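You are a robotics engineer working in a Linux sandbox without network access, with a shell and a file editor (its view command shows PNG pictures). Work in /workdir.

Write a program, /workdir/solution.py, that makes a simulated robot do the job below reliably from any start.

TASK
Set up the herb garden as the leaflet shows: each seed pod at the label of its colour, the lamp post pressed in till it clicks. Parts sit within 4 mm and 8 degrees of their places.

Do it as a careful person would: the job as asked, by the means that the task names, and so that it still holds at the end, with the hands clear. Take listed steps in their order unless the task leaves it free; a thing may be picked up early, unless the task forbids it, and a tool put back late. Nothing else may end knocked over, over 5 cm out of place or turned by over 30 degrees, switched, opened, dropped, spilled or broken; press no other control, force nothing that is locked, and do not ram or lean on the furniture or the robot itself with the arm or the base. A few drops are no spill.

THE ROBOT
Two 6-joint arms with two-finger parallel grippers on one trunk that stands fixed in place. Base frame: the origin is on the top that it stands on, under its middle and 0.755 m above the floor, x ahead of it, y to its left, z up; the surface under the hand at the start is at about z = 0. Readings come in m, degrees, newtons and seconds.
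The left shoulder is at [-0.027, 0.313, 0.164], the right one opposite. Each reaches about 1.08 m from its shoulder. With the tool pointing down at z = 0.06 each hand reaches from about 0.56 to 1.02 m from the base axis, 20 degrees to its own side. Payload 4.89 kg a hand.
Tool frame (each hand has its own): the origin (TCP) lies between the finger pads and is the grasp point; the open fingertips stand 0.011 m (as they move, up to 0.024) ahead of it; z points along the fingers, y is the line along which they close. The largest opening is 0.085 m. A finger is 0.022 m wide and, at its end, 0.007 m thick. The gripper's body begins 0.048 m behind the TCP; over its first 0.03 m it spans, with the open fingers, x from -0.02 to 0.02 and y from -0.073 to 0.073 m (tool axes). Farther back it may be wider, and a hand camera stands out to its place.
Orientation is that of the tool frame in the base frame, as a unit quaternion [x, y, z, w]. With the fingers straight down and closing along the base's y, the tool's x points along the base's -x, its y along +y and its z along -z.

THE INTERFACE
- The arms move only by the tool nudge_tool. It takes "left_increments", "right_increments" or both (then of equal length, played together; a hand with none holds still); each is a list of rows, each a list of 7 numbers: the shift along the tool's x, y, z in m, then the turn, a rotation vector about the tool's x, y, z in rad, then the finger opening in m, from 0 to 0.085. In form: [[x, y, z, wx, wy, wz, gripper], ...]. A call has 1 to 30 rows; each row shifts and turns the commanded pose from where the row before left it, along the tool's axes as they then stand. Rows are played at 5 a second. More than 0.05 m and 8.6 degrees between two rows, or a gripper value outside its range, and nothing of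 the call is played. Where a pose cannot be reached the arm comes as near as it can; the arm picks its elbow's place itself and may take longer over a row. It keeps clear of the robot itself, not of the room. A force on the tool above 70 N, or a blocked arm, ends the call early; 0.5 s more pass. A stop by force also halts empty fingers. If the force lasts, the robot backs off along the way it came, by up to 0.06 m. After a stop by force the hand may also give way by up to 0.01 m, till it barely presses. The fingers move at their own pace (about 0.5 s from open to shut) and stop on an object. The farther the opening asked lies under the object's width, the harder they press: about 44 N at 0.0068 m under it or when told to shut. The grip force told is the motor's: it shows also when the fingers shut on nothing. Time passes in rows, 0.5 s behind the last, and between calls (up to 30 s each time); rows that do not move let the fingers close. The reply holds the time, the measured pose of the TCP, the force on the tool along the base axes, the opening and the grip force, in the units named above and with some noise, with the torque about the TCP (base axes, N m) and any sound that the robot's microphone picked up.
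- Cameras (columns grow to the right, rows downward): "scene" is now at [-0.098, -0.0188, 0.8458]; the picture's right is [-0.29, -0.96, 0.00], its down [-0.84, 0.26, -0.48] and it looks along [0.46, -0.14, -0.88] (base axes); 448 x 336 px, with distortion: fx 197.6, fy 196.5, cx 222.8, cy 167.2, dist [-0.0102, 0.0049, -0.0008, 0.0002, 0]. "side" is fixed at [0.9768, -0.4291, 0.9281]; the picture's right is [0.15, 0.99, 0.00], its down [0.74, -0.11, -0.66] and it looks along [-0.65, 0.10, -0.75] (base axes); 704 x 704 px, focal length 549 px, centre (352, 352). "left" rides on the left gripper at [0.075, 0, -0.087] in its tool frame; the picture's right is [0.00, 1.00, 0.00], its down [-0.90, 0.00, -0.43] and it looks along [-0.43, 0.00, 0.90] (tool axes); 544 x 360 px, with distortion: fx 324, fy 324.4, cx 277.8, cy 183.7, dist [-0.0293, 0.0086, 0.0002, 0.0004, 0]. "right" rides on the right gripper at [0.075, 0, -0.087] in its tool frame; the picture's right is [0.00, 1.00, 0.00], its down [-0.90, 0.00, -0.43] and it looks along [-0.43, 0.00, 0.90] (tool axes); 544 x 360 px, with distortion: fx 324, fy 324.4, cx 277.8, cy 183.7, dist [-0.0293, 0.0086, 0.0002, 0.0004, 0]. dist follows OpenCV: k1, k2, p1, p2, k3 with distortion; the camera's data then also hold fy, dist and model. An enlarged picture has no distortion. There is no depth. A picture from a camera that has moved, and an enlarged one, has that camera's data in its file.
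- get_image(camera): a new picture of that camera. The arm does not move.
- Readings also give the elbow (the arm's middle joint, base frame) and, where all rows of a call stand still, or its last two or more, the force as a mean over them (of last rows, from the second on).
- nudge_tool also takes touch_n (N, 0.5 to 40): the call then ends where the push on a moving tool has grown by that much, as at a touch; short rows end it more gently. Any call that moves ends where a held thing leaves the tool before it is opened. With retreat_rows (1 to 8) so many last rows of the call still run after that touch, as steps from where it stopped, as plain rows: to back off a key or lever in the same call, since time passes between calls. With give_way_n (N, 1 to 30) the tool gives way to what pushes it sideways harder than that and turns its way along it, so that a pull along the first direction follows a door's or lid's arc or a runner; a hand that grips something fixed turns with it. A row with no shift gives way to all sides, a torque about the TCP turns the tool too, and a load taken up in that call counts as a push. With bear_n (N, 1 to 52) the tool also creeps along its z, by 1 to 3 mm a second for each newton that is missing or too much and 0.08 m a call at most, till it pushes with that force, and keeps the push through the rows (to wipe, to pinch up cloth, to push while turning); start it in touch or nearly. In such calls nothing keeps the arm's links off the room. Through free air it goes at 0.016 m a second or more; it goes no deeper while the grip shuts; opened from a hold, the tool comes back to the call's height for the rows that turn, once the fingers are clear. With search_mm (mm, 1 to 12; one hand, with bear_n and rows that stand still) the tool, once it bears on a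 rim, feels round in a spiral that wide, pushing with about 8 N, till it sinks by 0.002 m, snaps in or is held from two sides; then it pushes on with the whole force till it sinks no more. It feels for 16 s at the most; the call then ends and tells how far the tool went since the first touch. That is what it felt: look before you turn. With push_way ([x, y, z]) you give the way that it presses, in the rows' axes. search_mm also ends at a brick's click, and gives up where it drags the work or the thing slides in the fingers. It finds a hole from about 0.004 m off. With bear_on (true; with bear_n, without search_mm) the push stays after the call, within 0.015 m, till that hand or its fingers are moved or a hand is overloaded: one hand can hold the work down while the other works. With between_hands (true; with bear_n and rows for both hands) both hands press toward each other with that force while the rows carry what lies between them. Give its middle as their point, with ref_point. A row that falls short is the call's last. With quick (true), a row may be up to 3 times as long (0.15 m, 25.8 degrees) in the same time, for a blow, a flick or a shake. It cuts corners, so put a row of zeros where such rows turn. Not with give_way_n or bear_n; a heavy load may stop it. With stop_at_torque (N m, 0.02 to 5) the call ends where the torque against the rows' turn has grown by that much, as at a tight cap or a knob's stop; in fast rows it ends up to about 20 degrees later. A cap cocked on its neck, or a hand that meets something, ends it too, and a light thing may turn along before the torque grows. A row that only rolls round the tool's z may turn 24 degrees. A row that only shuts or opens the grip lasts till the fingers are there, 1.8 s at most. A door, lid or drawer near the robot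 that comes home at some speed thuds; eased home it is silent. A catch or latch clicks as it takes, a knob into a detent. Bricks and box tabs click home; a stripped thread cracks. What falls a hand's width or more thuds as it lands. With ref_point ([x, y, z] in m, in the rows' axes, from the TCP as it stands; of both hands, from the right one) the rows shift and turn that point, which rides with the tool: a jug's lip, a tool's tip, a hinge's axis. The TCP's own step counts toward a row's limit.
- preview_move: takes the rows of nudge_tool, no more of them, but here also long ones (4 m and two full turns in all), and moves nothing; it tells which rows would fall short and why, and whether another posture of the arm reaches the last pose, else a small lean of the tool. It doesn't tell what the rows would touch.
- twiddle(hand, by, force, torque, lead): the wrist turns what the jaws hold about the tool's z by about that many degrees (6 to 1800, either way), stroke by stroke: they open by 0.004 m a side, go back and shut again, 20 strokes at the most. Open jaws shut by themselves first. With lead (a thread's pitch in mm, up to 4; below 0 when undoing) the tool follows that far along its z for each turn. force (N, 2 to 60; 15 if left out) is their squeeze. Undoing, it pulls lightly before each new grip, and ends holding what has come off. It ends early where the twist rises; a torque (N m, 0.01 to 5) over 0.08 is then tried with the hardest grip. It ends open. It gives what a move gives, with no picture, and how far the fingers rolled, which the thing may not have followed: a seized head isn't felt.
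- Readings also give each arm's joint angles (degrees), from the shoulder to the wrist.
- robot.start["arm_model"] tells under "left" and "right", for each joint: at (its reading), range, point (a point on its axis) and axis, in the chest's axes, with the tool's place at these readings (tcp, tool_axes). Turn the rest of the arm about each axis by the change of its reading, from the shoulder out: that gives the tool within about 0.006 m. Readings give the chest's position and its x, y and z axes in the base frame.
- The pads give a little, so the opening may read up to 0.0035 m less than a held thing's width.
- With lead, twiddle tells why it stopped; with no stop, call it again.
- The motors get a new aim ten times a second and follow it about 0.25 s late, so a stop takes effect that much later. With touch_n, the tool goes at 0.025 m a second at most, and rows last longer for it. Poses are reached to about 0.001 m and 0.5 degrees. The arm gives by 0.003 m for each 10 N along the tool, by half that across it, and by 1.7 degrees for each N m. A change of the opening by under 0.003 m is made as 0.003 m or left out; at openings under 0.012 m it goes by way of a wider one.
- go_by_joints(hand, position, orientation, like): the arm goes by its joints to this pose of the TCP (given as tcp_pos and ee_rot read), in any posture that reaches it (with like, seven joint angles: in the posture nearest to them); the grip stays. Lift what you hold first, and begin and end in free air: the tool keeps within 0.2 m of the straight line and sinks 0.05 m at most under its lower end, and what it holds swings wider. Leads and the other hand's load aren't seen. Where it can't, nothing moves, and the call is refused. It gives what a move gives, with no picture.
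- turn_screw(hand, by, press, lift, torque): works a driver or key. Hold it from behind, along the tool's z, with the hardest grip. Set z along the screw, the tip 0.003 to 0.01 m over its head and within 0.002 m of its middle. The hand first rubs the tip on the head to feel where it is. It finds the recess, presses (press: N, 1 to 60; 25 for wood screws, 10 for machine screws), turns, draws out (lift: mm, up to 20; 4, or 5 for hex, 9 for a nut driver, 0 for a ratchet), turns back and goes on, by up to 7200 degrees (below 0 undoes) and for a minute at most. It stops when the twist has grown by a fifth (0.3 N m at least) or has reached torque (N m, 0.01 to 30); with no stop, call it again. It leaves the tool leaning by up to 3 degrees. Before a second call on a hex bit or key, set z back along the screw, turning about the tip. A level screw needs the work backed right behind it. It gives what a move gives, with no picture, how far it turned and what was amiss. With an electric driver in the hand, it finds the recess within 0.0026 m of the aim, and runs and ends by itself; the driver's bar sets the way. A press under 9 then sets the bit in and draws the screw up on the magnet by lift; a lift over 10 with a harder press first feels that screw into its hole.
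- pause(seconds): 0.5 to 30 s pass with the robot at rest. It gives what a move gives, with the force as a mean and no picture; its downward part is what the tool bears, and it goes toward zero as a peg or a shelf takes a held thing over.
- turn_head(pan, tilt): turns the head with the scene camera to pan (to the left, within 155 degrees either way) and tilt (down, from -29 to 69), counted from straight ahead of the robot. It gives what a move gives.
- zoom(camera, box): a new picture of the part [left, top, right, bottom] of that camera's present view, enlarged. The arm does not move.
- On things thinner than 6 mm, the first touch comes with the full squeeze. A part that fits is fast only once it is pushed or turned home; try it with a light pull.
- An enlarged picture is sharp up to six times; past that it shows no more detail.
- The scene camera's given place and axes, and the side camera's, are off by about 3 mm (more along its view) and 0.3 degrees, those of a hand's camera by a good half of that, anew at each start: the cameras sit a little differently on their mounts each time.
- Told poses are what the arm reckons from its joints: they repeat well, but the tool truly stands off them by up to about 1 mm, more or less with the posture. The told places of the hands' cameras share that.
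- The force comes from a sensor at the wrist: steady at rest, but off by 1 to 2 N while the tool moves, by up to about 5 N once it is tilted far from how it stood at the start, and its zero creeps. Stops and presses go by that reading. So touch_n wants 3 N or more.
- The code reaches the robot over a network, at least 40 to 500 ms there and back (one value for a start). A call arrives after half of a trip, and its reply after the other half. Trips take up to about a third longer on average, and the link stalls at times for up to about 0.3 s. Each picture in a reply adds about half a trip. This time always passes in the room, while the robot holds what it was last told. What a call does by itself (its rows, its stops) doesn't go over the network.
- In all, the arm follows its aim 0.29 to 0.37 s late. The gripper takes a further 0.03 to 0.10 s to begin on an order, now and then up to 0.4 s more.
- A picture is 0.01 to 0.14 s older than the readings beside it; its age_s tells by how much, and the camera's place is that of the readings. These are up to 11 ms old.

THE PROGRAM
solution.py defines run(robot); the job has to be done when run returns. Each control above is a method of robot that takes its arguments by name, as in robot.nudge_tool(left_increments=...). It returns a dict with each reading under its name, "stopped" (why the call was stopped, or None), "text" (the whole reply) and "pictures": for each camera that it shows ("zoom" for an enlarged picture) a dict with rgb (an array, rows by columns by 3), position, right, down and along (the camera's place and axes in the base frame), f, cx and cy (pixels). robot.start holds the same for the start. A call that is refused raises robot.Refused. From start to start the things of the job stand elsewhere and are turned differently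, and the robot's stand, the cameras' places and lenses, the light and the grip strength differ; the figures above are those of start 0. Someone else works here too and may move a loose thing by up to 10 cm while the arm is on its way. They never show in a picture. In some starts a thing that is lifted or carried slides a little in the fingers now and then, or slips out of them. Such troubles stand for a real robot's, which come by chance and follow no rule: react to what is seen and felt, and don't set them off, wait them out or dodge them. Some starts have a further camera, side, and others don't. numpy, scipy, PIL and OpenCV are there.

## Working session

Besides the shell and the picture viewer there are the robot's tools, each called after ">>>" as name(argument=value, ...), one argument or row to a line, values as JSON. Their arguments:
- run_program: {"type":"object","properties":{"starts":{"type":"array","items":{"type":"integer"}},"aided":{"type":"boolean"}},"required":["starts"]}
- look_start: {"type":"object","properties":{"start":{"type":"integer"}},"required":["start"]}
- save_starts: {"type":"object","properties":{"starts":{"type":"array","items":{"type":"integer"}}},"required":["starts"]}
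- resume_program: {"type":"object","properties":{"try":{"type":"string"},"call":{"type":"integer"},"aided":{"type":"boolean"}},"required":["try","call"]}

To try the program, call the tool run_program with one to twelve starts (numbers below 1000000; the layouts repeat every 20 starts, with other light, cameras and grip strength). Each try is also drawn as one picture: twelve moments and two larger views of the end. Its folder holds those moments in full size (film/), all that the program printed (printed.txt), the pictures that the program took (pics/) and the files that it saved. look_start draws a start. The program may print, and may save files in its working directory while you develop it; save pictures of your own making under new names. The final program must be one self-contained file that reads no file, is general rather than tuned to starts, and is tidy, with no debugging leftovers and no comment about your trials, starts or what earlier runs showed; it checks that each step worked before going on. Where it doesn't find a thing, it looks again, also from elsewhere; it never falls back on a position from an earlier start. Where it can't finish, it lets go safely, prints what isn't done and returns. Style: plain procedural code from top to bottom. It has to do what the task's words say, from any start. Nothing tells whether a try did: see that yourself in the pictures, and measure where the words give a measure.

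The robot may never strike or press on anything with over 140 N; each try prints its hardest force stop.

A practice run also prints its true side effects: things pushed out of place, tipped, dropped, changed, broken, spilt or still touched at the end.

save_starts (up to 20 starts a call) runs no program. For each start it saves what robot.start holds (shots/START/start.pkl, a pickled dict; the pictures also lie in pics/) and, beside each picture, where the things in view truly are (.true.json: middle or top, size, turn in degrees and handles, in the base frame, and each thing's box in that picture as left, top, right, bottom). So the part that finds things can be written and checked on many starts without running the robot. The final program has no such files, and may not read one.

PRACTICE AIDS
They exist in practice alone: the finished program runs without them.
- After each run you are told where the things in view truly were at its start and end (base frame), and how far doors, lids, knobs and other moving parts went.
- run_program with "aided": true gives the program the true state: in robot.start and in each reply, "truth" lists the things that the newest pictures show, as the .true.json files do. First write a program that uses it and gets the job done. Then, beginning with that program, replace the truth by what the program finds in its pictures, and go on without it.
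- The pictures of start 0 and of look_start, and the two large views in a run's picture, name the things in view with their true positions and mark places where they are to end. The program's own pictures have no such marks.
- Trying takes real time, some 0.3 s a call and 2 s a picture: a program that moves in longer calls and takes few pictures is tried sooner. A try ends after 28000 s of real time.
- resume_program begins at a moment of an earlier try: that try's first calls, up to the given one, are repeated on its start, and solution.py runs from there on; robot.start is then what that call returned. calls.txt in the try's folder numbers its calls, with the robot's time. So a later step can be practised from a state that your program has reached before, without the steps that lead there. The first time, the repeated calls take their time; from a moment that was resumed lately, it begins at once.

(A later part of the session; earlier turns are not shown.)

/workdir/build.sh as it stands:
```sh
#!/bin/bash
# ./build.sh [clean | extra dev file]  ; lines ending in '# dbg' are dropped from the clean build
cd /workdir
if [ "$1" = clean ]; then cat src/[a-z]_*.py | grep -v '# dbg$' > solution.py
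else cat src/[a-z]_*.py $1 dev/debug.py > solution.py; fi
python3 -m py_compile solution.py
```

View /workdir/tmp/m2.png

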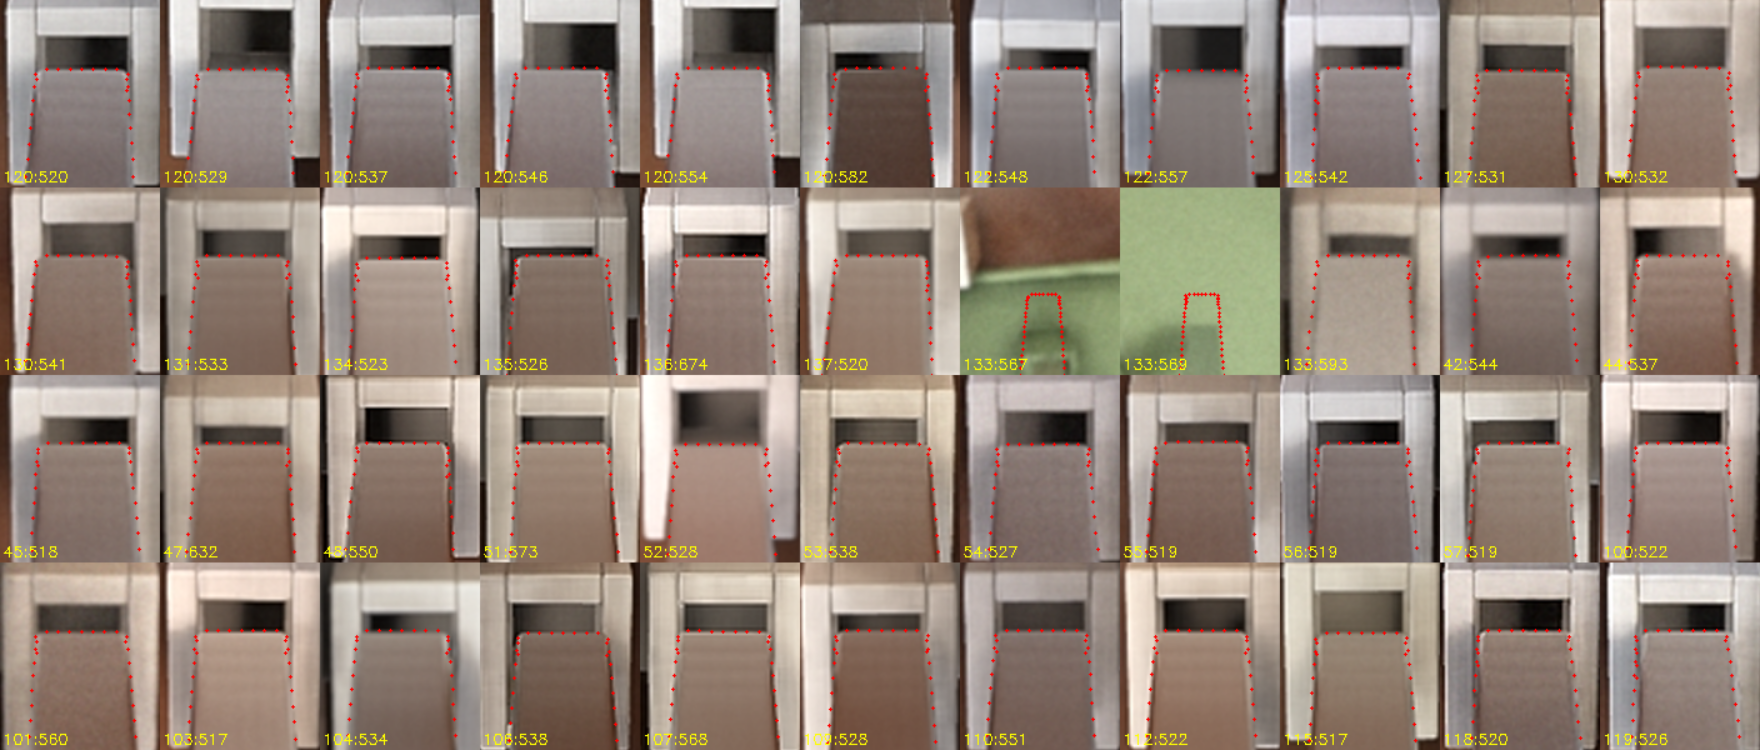

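View /workdir/tmp/m.png

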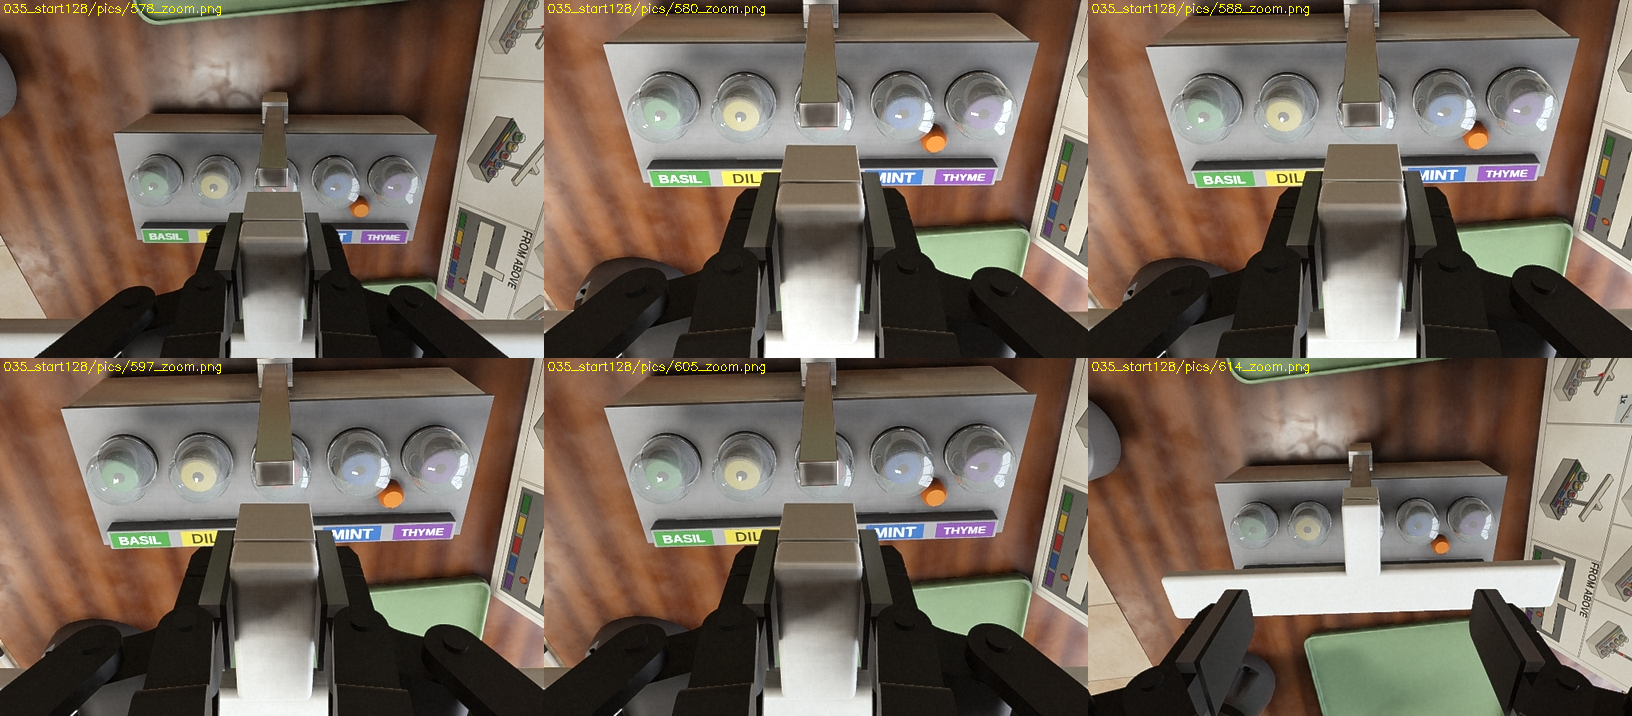

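```bash
cd /workdir; ls; wc -l solution.py; ls runs | tail -20
```

```text
__pycache__
build.sh
dev
pics
resume.sh
runs
shots
solution.py
solution_v12_clean.py
src
src_v1
src_v10
src_v11
src_v12
src_v2
src_v3
src_v4
src_v5
src_v6
src_v7
src_v8
src_v9
start0
tmp
1707 solution.py
029_start90
029_start93
029_start95
030_start80
031_start80
032_start88
033_start89
034_start80
035_start120
035_start122
035_start125
035_start127
035_start128
035_start130
035_start131
035_start133
035_start134
035_start135
035_start136
035_start137
```

```bash
cd /workdir; ./build.sh clean; sed -n 1,480p solution.py
```

```text
"""Set up the herb garden as the leaflet shows.

Lengths are in mm, angles in degrees, and poses are 4 x 4 matrices in the base frame. Parts are found
by matching the edges of their shapes in the hand cameras' pictures.
"""
import collections
import functools
import itertools
import re

import cv2
import numpy as np
from scipy.spatial.transform import Rotation


# ---------------------------------------------------------------- poses

def pose(point=(0, 0, 0), yaw=0, pitch=0, roll=0):
    result = np.eye(4)
    result[:3, :3] = Rotation.from_euler("ZYX", [yaw, pitch, roll], degrees=True).as_matrix()
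    result[:3, 3] = point
    return result


def twist(step):
    """The pose for a shift (first three numbers) and a rotation vector (last three)."""
    result = pose(step[:3])
    result[:3, :3] = Rotation.from_rotvec(step[3:], degrees=True).as_matrix()
    return result


def untwist(frame):
    return np.r_[frame[:3, 3], Rotation.from_matrix(frame[:3, :3]).as_rotvec(degrees=True)]


def inverse(frame):
    return np.linalg.inv(frame)


def carried(frame, points):
    return np.asarray(points, float) @ frame[:3, :3].T + frame[:3, 3]


def shifted(frame, by):
    result = frame.copy()
    result[:3, 3] += by
    return result


def raised(frame, by):
    return shifted(frame, (0, 0, by))


def yaw_of(frame):
    return np.degrees(np.arctan2(frame[1, 0], frame[0, 0]))


def tilt_of(frame):
    return np.degrees(np.arccos(np.clip(frame[2, 2], -1, 1)))


def wrapped(angle):
    return (angle + 180) % 360 - 180


def apart(one, other):
    """The level distance between two poses."""
    return np.linalg.norm(one[:2, 3] - other[:2, 3])


# ---------------------------------------------------------------- shapes

def line(start, end, pitch):
    """Points along a straight edge, each followed by the edge's direction."""
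    start, span = np.array(start, float), np.subtract(end, start)
    count = max(3, int(np.linalg.norm(span) / pitch))
    points = start + (np.arange(count)[:, None] + 0.5) / count * span
    return np.c_[points, np.tile(span / np.linalg.norm(span), (count, 1))]


def ring(radius, z, pitch, x=0, y=0):
    angle = np.linspace(0, 2 * np.pi, max(12, int(2 * np.pi * radius / pitch)), endpoint=False)
    cos, sin = np.cos(angle), np.sin(angle)
    return np.c_[x + radius * cos, y + radius * sin, z + 0 * cos, -sin, cos, 0 * cos]


def rectangle(x0, x1, y0, y1, z, pitch, corner=0.5):
    return np.vstack([line((x0 + corner, y, z), (x1 - corner, y, z), pitch) for y in (y0, y1)]
                     + [line((x, y0 + corner, z), (x, y1 - corner, z), pitch) for x in (x0, x1)])


def box_edges(x0, x1, y0, y1, z0, z1, pitch):
    return np.vstack([rectangle(x0, x1, y0, y1, z, pitch) for z in (z0, z1)]
                     + [line((x, y, z0), (x, y, z1), pitch) for x in (x0, x1) for y in (y0, y1)])


def tube_edges(outer_x, outer_y, inner_x, inner_y, z, pitch, x=0, y=0):
    return np.vstack([rectangle(x - half_x, x + half_x, y - half_y, y + half_y, z, pitch, corner=1)
                      for half_x, half_y in ((outer_x, outer_y), (inner_x, inner_y))])


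def tube_walls(outer_x, outer_y, inner_x, inner_y, z0, z1):
    return [(-outer_x, outer_x, -outer_y, -inner_y, z0, z1), (-outer_x, outer_x, inner_y, outer_y, z0, z1),
            (-outer_x, -inner_x, -outer_y, outer_y, z0, z1), (inner_x, outer_x, -outer_y, outer_y, z0, z1)]


def box(x0, x1, y0, y1, z0, z1):
    """A convex solid: one row (outward normal, distance from the origin) for each face."""
    return np.tile(np.c_[np.vstack([np.eye(3), -np.eye(3)]), [x1, y1, z1, -x0, -y0, -z0]], (3, 1))


def cone(r0, z0, r1, z1):
    angle = np.arange(16) * np.pi / 8
    slope = (r1 - r0) / (z1 - z0)
    sides = np.c_[np.cos(angle), np.sin(angle), np.full(16, -slope), np.full(16, 0.98 * (r0 - slope * z0))]
    return np.vstack([sides / np.hypot(1, slope), [0, 0, 1, z1], [0, 0, -1, -z0]])


def shape(edges, boxes=(), cones=(), flanks=None, **facts):
    """A part: its sharp edges, the solids that fill it, and the round flanks that show an outline."""
    return dict(edges=np.vstack(edges), solids=np.array([box(*b) for b in boxes] + [cone(*c) for c in cones]),
                flanks=cones if flanks is None else flanks, **facts)


def solids_at(solids, frame):
    normals = solids[..., :3] @ frame[:3, :3].T
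    return np.concatenate([normals, solids[..., 3:] + normals @ frame[:3, 3:]], -1)


# Places in the tank's frame: the holes in the deck, the post's socket, and the pen that takes the circulator.
HOLES = [(x, 17.8) for x in (-112, -56, 0, 56, 112)]
GAUGE_HOLE = (84, -13.2)
SOCKET = (0, 74)
PEN = (-95, -12)
NOTHING = np.zeros((0, 18, 4))

# Each part's origin is under its middle (the lamp's is under its sleeve); its x runs along the tank.
# "size" is its radius seen from above, "period" the turn after which it looks the same (0 if round).
SHAPES = {
    "tank": shape(
        [rectangle(-150.2, 150.2, -60.15, 60.15, 74.5, 6, corner=8),
         rectangle(-146.1, 146.1, -56.1, 56.1, 74.5, 14, corner=4),
         rectangle(-149.3, 149.3, -59.3, 59.3, 0.3, 10, corner=8),
         tube_edges(12.25, 10.25, 8.3, 6.3, 60, 2.5, *SOCKET), tube_edges(24.1, 19.1, 20.6, 15.6, 15.8, 9, *PEN)],
        [*tube_walls(149.8, 59.8, 146.1, 56.1, 0, 74.5), (-12.2, 12.2, 59, 84.2, 10, 60)],
        size=162, height=76, period=360),
    "pen": shape(
        [tube_edges(23.8, 19, 20.9, 15.6, z, 1.5) for z in (7.8, 15.8)], tube_walls(23.8, 19, 20.9, 15.6, 7.8, 15.8),
        size=30, height=16, period=180),
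    "socket": shape(
        [tube_edges(12.25, 10.25, 8.35, 6.4, 60, 1)], [(-12.2, 12.2, -10.2, 10.2, 10, 60)],
        size=16, height=60, period=180),
    "circulator": shape(
        [rectangle(-20, 20, -15, 15, 1.2, 2.5, corner=1), rectangle(-19.75, 19.75, -14.6, 14.6, 27.6, 2.5, corner=1),
         ring(5, 36.8, 2), ring(5, 28, 2)]
        + [line((x, y, 1), (x, y, 27), 2.5) for x in (-19.65, 19.65) for y in (-14.65, 14.65)],
        [(-19.7, 19.7, -14.7, 14.7, 1, 27.6)], [(5, 27.6, 5, 37)], size=25, height=38, period=180),
    "deck": shape(
        [rectangle(-150.2, 150.2, -60.1, 60.1, 11, 6, corner=3), rectangle(-150.2, 150.2, -60.1, 60.1, 6, 18, corner=3),
         ring(6.7, 11, 1.2, *GAUGE_HOLE)]
        + [ring(17, 11, 3.5, *hole) for hole in HOLES]
        + [line((x + side, -52, 26), (x + side, -40, 26), 3) for x, _ in HOLES for side in (-22.9, 22.9)],
        [(-143.7, 143.7, -53.7, 53.7, 0, 6), (-150.2, 150.2, -60.1, 60.1, 6, 11), (-137, 137, -55, -37, 11, 26)],
        size=162, height=26, period=360),
    "gauge": shape(
        [ring(7, 65, 1.2), ring(9.5, 50, 1.5), ring(6.1, 0.3, 1.2), ring(9.4, 61.4, 3)],
        cones=[(6.12, 0, 6.12, 50), (9.5, 50, 9.5, 61.4), (9.5, 61.4, 7, 65)], size=10, height=65, period=0),
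    "basket": shape(
        [ring(17.4, 47, 3), ring(14.5, 47, 3), ring(21.4, 37, 3), ring(21.4, 34, 3), ring(11.7, 0, 3)],
        cones=[(11.7, 0, 16.5, 34), (21.4, 34, 21.4, 37), (17.4, 37, 17.4, 47)], size=22, height=47, period=0),
    "pod": shape(
        [ring(11.55, 56, 2), ring(4, 56, 1.5), ring(12.4, 33.5, 2), ring(8.55, 0, 2)],
        cones=[(8.55, 0, 12.2, 33.5), (12.4, 33.5, 12.4, 55)], size=13, height=56, period=0),
    "dome": shape(
        [ring(17.95, 31.85, 2), ring(21.2, 0.3, 3.5)], flanks=[(21.2, 0, 20.9, 24)],
        cones=[(21.2, 0, 20.9, 24), (20.9, 24, 18, 32), (18, 32, 6, 36)], size=21, height=36, period=0),
    "post": shape(
        [rectangle(-7.85, 7.85, -5.85, 5.85, z, 1.5) for z in (0, 190)]
        + [line((x, y, 0), (x, y, 190), 6) for x in (-7.9, 7.9) for y in (-5.9, 5.9)],
        [(-8, 8, -6, 6, 0, 190)], size=10, height=190, period=180),
    "post top": shape(
        [rectangle(-7.85, 7.85, -5.85, 5.85, 190, 1)], [(-8, 8, -6, 6, 0, 190)], size=10, height=190, period=180),
    "lamp": shape(
        [rectangle(-134.4, 134.4, -73.1, -37.4, z, 7, corner=3) for z in (25.2, 32.2)]
        + [rectangle(-11.4, 11.4, -9.4, 9.4, 0, 1.5), line((-10, 9.5, 33.5), (10, 9.5, 33.5), 1.5)]
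        + [line((x, -36, 33.5), (x, 7, 33.5), 2.5) for x in (-11.35, 11.35)]
        + [line((x, y, 0), (x, y, 22), 2.5) for x in (-11.4, 11.4) for y in (-9.4, 9.4)],
        [(-134.4, 134.4, -73.1, -37.4, 25.2, 32.2), (-11.35, 11.35, -38, 9.5, 22, 33.5), (-11.4, 11.4, -9.4, 9.4, 0, 22)],
        size=154, height=34, period=360, middle=(0, -55, 29)),
}


def is_small(kind):
    return max(SHAPES[kind]["size"], SHAPES[kind]["height"]) < 100


def middle_of(kind, frame):
    return carried(frame, SHAPES[kind].get("middle", (0, 0, SHAPES[kind]["height"] / 2)))


def length_of(kind, frame):
    """The direction in which a part is longest."""
    return frame[:3, 0 if SHAPES[kind]["size"] > 100 else 2]


@functools.lru_cache
def bulk(kind):
    """Points on a part's edges and all through it. The tank counts as full."""
    part = SHAPES[kind]
    points = np.vstack([part["edges"][:, :3], (0, 0, 0), (0, 0, part["height"])])
    axes = [np.linspace(low, high, int((high - low) / 9) + 2) for low, high in zip(points.min(0), points.max(0))]
    mesh = np.array(list(itertools.product(*axes)))
    return np.vstack([points, mesh[abs(mesh[:, 1]) < 61 if kind == "tank" else gaps(mesh, part["solids"]).min(1) < 0.5]])


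def gaps(points, solids):
    """How far each point lies outside each solid."""
    heights = (points @ solids[..., :3].reshape(-1, 3).T).reshape(len(points), *solids.shape[:2])
    return (heights - solids[..., 3]).max(2)


def fingertip(width):
    """How far the fingertips stand ahead of the TCP at this opening."""
    return np.sqrt(57.5 ** 2 - (width / 2 - 5.7) ** 2) - 33


def finger_boxes(width):
    """Pads, fingers and links at this opening, as boxes in the tool frame."""
    half, tip = width / 2, fingertip(width)
    boxes = [(-11, 11, half, half + 7, tip - 38, tip), (-8, 8, half + 7, half + 13, tip - 38, tip - 6),
             (-14, 14, half, half + 32, tip - 58, tip - 39)]
    return boxes + [(x0, x1, -y1, -y0, z0, z1) for x0, x1, y0, y1, z0, z1 in boxes]


# ---------------------------------------------------------------- matching shapes in pictures

def make_view(shot, mount, fingers):
    """A picture with its camera's pose, its colour gradients and the fingers that stand in it."""
    told = pose(1000 * np.asarray(shot["position"]))
    told[:3, :3] = Rotation.from_matrix(np.c_[shot["right"], shot["down"], shot["along"]]).as_matrix()
    smooth = cv2.GaussianBlur(shot["rgb"].astype(np.float32), (0, 0), 0.8)
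    du, dv = (cv2.Sobel(smooth, cv2.CV_32F, *order) / 8 for order in ((1, 0), (0, 1)))
    tensor = np.dstack([(du * du - dv * dv).sum(2), 2 * (du * dv).sum(2), (du * du + dv * dv).sum(2)])
    return dict(told=told, eye=told @ mount, f=shot["f"], centre=np.array([shot["cx"], shot["cy"]]) - 0.5,
                smooth=smooth, tensor=tensor, grain=max(1.0, np.sqrt(np.percentile(tensor[..., 2], 30))),
                fingers=fingers, responses={})


def project(view, points):
    local = carried(inverse(view["eye"]), points)
    return view["centre"] + view["f"] * local[..., :2] / np.maximum(local[..., 2:], 1)


def on_level(view, pixels, height):
    """Where the rays through these pixels meet a level plane."""
    rays = np.c_[(pixels - view["centre"]) / view["f"], np.ones(len(pixels))] @ view["eye"][:3, :3].T
    return view["eye"][:3, 3] + rays * (height - view["eye"][2, 3]) / np.minimum(rays[:, 2:], -0.3)


def changes(view, earlier):
    """The view with only those edges that lie where it differs from an earlier one from the same place."""
    now, marks, differences = view["smooth"], np.float32([(0, 0), (500, 0), (0, 300), (500, 300)]), []
    warp = cv2.getPerspectiveTransform(np.float32(project(earlier, on_level(view, marks, 30))), marks)
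    for matrix in (warp, np.eye(3)):
        then = cv2.warpPerspective(earlier["smooth"], matrix, now.shape[1::-1], borderMode=cv2.BORDER_REPLICATE)
        then = np.minimum(then * np.median((now + 1) / (then + 1), axis=(0, 1)), 255)
        differences.append(np.maximum(cv2.erode(then, None) - now, now - cv2.dilate(then, None)).max(2))
    changed = cv2.dilate(cv2.erode(np.uint8(np.minimum(*differences) > 10), None), None, iterations=7)
    return dict(view, tensor=view["tensor"] * changed[..., None], responses={})


def inside(view, pixels, margin=3):
    return ((pixels > margin) & (pixels < np.array(view["smooth"].shape[1::-1]) - 1 - margin)).all(-1)


def sample(image, pixels):
    pixels = np.float32(pixels)
    return cv2.remap(image, pixels[..., 0], pixels[..., 1], cv2.INTER_LINEAR, borderMode=cv2.BORDER_REPLICATE)


def hidden(points, eye, solids, margin):
    """Which points lie behind any of the solids, these being grown by the margin."""
    at_eye = solids[..., :3] @ eye - solids[..., 3] - margin
    change = (points @ solids[..., :3].reshape(-1, 3).T).reshape(len(points), *solids.shape[:2])
    change -= solids[..., :3] @ eye
    share = -at_eye / np.where(abs(change) < 1e-9, 1e-9, change)
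    entry = np.where(change < 0, share, 0).max(2)
    leave = np.minimum(np.where(change >= 0, share, 1).min(2), 1)
    return (entry < leave).any(1)


def outline(view, kind, frame, others=NOTHING):
    """The edge points of a part that the camera would see, and their directions."""
    part = SHAPES[kind]
    eye = carried(inverse(frame), view["eye"][:3, 3])
    edges = [part["edges"]]
    for r0, z0, r1, z1 in part["flanks"]:
        cosine = (r0 + (r1 - r0) / (z1 - z0) * (eye[2] - z0)) / max(np.hypot(*eye[:2]), 1e-6)
        if abs(cosine) < 0.9 and z1 - z0 > 5:
            for angle in np.arctan2(eye[1], eye[0]) + np.arccos(cosine) * np.array([1, -1]):
                cos, sin = np.cos(angle), np.sin(angle)
                edges.append(line((r0 * cos, r0 * sin, z0), (r1 * cos, r1 * sin, z1), 2.5))
    edges = np.vstack(edges)
    rays = edges[:, :3] - eye
    keep = abs((rays * edges[:, 3:]).sum(1)) < 0.985 * np.linalg.norm(rays, axis=1)
    # The dome is clear, and the lamp's edges are so round that only its outline is sharp.
    if kind != "dome":
        keep &= ~hidden(edges[:, :3] + rays * (kind == "lamp"), eye, part["solids"], -0.4)
    points = carried(frame, edges[keep, :3])
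    keep_too = ~hidden(points, view["eye"][:3, 3], others, -0.3)
    return points[keep_too], edges[keep, 3:][keep_too] @ frame[:3, :3].T


def across(view, points, directions):
    """The pixels of edge points, and the unit normals of the edges there."""
    pixels = project(view, points)
    along = project(view, points + 0.1 * directions) - pixels
    along /= np.linalg.norm(along, axis=1, keepdims=True) + 1e-12
    return pixels, np.c_[-along[:, 1], along[:, 0]]


def nearest_edges(view, kind, frame, reach, others):
    """For each visible edge point of the part: the normal in the picture, how many pixels along it
    a like edge lies (within reach, in mm), whether there is one, and the pixels per mm there."""
    points, directions = outline(view, kind, frame, others)
    pixels, normals = across(view, points, directions)
    keep = inside(view, pixels) & ~hidden(points, view["eye"][:3, 3], view["fingers"], 0.7)
    points, pixels, normals = points[keep], pixels[keep], normals[keep]
    if len(points) == 0:
        return points, normals, np.zeros(0), np.zeros(0, bool), np.zeros(0)
    scale = view["f"] / carried(inverse(view["eye"]), points)[:, 2]
    span = np.clip(reach * scale, 1.5, 20)[:, None]
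    steps = np.arange(-np.ceil(span.max()) - 0.5, span.max() + 1, 0.5)
    tensor = sample(view["tensor"], pixels[:, None] + steps[:, None] * normals[:, None])
    double = np.c_[normals[:, 0] ** 2 - normals[:, 1] ** 2, 2 * normals[:, 0] * normals[:, 1]]
    power = np.sqrt(np.maximum((tensor[..., :2] * double[:, None]).sum(2), 0))
    before, here, after = power[:, :-2], power[:, 1:-1], power[:, 2:]
    peak = ((here >= before) & (here > after) & (here > 2 * view["grain"]) & (abs(steps[1:-1]) <= span)
            & (here ** 2 > 0.7 * tensor[:, 1:-1, 2]))
    merit = peak * here / (here + 6 * view["grain"]) * np.exp(-(steps[1:-1] / span) ** 2)
    best = np.arange(len(points)), merit.argmax(1)
    bend = np.minimum(before[best] - 2 * here[best] + after[best], -1e-6)
    offsets = steps[1:-1][best[1]] + np.clip(0.25 * (before[best] - after[best]) / bend, -0.3, 0.3)
    return points, normals, offsets, peak[best], scale


def leverage(view, points, normals, pivot):
    """How many pixels edge points move along their normals for each mm and degree of a twist at the pivot."""
    local = carried(inverse(view["eye"]), points)
    depth = local[:, 2:]
    push = view["f"] / depth * np.c_[normals, -(normals * local[:, :2]).sum(1, keepdims=True) / depth]
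    push = push @ view["eye"][:3, :3].T @ pivot[:3, :3]
    return np.c_[push, np.radians(np.cross(carried(inverse(pivot), points), push))]


def solve(rows, offsets, found, tolerance, so_far, spread):
    """A robust least-squares step that keeps the sum of all steps within about the spread."""
    weights, step = found * 1.0, np.zeros(len(spread))
    for _ in range(4):
        weighted = rows.T * weights
        step = np.linalg.solve(weighted @ rows + np.diag(spread ** -2.0), weighted @ offsets - so_far / spread ** 2)
        weights = found / (1 + ((offsets - rows @ step) / tolerance) ** 2)
    return step


def confirmed(view, kind, frame, others):
    """For each edge point of the part that the view should show: whether it does, and the outward normal there."""
    points, normals, offsets, found, scale = nearest_edges(view, kind, frame, 0.6, others)
    outward = np.sign(((project(view, points) - project(view, middle_of(kind, frame))) * normals).sum(1, keepdims=True))
    return found & (abs(offsets) < np.maximum(0.8, 0.5 * scale)), outward * normals


def all_round(view, kind, frame, others):
    """The share of the part's edges that is confirmed on the side where that is least."""
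    shown, normals = confirmed(view, kind, frame, others)
    weights = np.maximum(normals @ ring(1, 0, 1)[:, :2].T - 0.5, 0)
    return (shown @ weights / (weights.sum(0) + 1)).min()


def fit(views, kind, frame, spread, reach=2.0, others=NOTHING, pivot=None, least=0.35):
    """Refine a part's pose in one or more views. The spread says how far it may shift along and turn about the
    pivot's axes. Returns the pose and the share of its visible edges (at least so many of all) that is confirmed."""
    pivot = pose(middle_of(kind, frame)) if pivot is None else pivot
    spread, total, moved = np.array(spread, float), np.zeros(6), frame
    for span in (reach, 0.7 * reach, 0.5 * reach, 0.8, 0.5):
        matches = [(view, *nearest_edges(view, kind, moved, span, others)) for view in views]
        columns = zip(*[(leverage(view, points, normals, pivot), *rest) for view, points, normals, *rest in matches])
        rows, offsets, found, scale = (np.concatenate(column) for column in columns)
        if found.sum() < 12:
            return frame, 0.0
        total += solve(rows, offsets, found, np.maximum(0.4, 0.35 * span * scale), total, spread)
        moved = pivot @ twist(total) @ inverse(pivot) @ frame
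    shown = np.concatenate([confirmed(view, kind, moved, others)[0] for view in views])
    return moved, shown.sum() / max(len(shown), least * len(views) * len(SHAPES[kind]["edges"]))


def responses(view, blur):
    """For eight edge directions: how clearly such an edge lies within so many pixels of each pixel."""
    if blur not in view["responses"]:
        tensor = view["tensor"]
        soft = tensor[..., :2] / (tensor[..., 2:] + (3 * view["grain"]) ** 2)
        kernel = cv2.getStructuringElement(cv2.MORPH_ELLIPSE, (2 * blur + 1, 2 * blur + 1))
        maps = np.array([cv2.dilate(np.maximum(soft @ np.float32([np.cos(a), np.sin(a)]), 0) ** 2, kernel)
                         for a in np.arange(8) * np.pi / 4])
        maps -= 0.6 * maps.mean(0)
        maps[:, [0, -1]] = maps[:, :, [0, -1]] = 0
        view["responses"][blur] = maps
    return view["responses"][blur]


def votes(view, kind, frame, shifts, pitch, others):
    """How well the picture agrees with the part at this pose under each of the shifts."""
    points, directions = outline(view, kind, frame, others)
    if len(points) < 12:
        return np.zeros(len(shifts))
    every, camera = -(-len(points) // 90), inverse(view["eye"])
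    points, directions = points[::every], directions[::every]
    normals = across(view, points, directions)[1]
    bins = np.round(np.arctan2(normals[:, 1], normals[:, 0]) / (np.pi / 8)).astype(int) % 8
    depth = max(50, carried(camera, middle_of(kind, frame))[2])
    maps = responses(view, int(np.clip(round(0.5 * pitch * view["f"] / depth), 1, 8)))
    x, y, z = (np.float32(carried(camera, points))[None] + np.float32(shifts @ camera[:3, :3].T)[:, None]).T
    zoom = np.float32(view["f"]) / np.maximum(z, 1)
    u = np.clip(x * zoom + np.float32(view["centre"][0] + 0.5), 0, maps.shape[2] - 1).astype(np.int32)
    v = np.clip(y * zoom + np.float32(view["centre"][1] + 0.5), 0, maps.shape[1] - 1).astype(np.int32)
    return maps[bins[:, None], v, u].mean(0)


def sweep(views, kind, frames, shifts, pitch, others=NOTHING):
    """Try the part at each of the frames under each of the shifts. Yields distinct poses, the best first."""
    part, ranked = SHAPES[kind], []
    for frame in frames:
        scores = sum(votes(view, kind, frame, shifts, pitch, others) for view in views)
        for _ in range(4):
            best = scores.argmax()
            ranked += [(scores[best], shifted(frame, shifts[best]))] * bool(scores[best] > 0)
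            scores[np.linalg.norm(shifts - shifts[best], axis=1) < 3 * pitch] = 0
    marks, given = [(0, 0, 0), (0, 0, part["height"]), (part["size"] if part["period"] else 0, 0, 0)], np.zeros((0, 3, 3))
    for _, frame in sorted(ranked, key=lambda entry: -entry[0]):
        if (abs(given - carried(frame, marks)).max((1, 2)) > 2.5 * pitch).all():
            given = np.concatenate([given, [carried(frame, marks)]])
            yield frame


def leading(count, items):
    return list(itertools.islice(items, count))


def grid(half, pitch, first=(1, 0, 0), second=(0, 1, 0)):
    steps = np.arange(-(half // pitch), half // pitch + 1) * pitch
    return np.array([a * np.array(first) + b * np.array(second) for a in steps for b in steps], float)


def scan(view, kind, rest, near=None):
    """The places for parts of a kind that rest like this, turned any way, the likeliest first: in all the picture,
    or only near the given points."""
    part, upright = SHAPES[kind], tilt_of(rest) < 1
    length = part["size"] if upright else max(part["size"], part["height"] / 2)
    pitch, tile = (8, 240) if length > 100 else (5, 150) if length > 50 else (3, 90)
    period = part["period"] if upright else 360
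    yaws = np.linspace(0, period, int(period / np.degrees(1.2 * pitch / length)) or 1, endpoint=False)
    edges = np.argwhere(view["tensor"][..., 2] > (2 * view["grain"]) ** 2)[:, ::-1]
    tiles = tile * np.unique(np.round(on_level(view, edges, middle_of(kind, rest)[2])[:, :2] / tile), axis=0)
    frames = [pose((*middle, 0), yaw) @ rest for middle in tiles for yaw in yaws
              if near is None or np.linalg.norm(near[:, :2] - middle, axis=1).min() < 0.75 * tile]
    return sweep([view], kind, frames, grid(tile / 2, pitch), pitch)


# ---------------------------------------------------------------- arms and cameras

SIDES = {"left": 1, "right": -1}
# The wrist's housings: how far the first lies behind the TCP, the steps to the next two, and their radius.
WRIST_BACK, WRIST_LINK, WRIST_ASIDE, WRIST_RADIUS = 242, 100, 134, 62
WIDE = 85
# At this height the empty hand crosses over everything.
HIGH = 285
NOMINAL_CAMERA = pose((75, 0, -87)) @ pose(pitch=-25.59) @ pose(yaw=90)
state = {}
```

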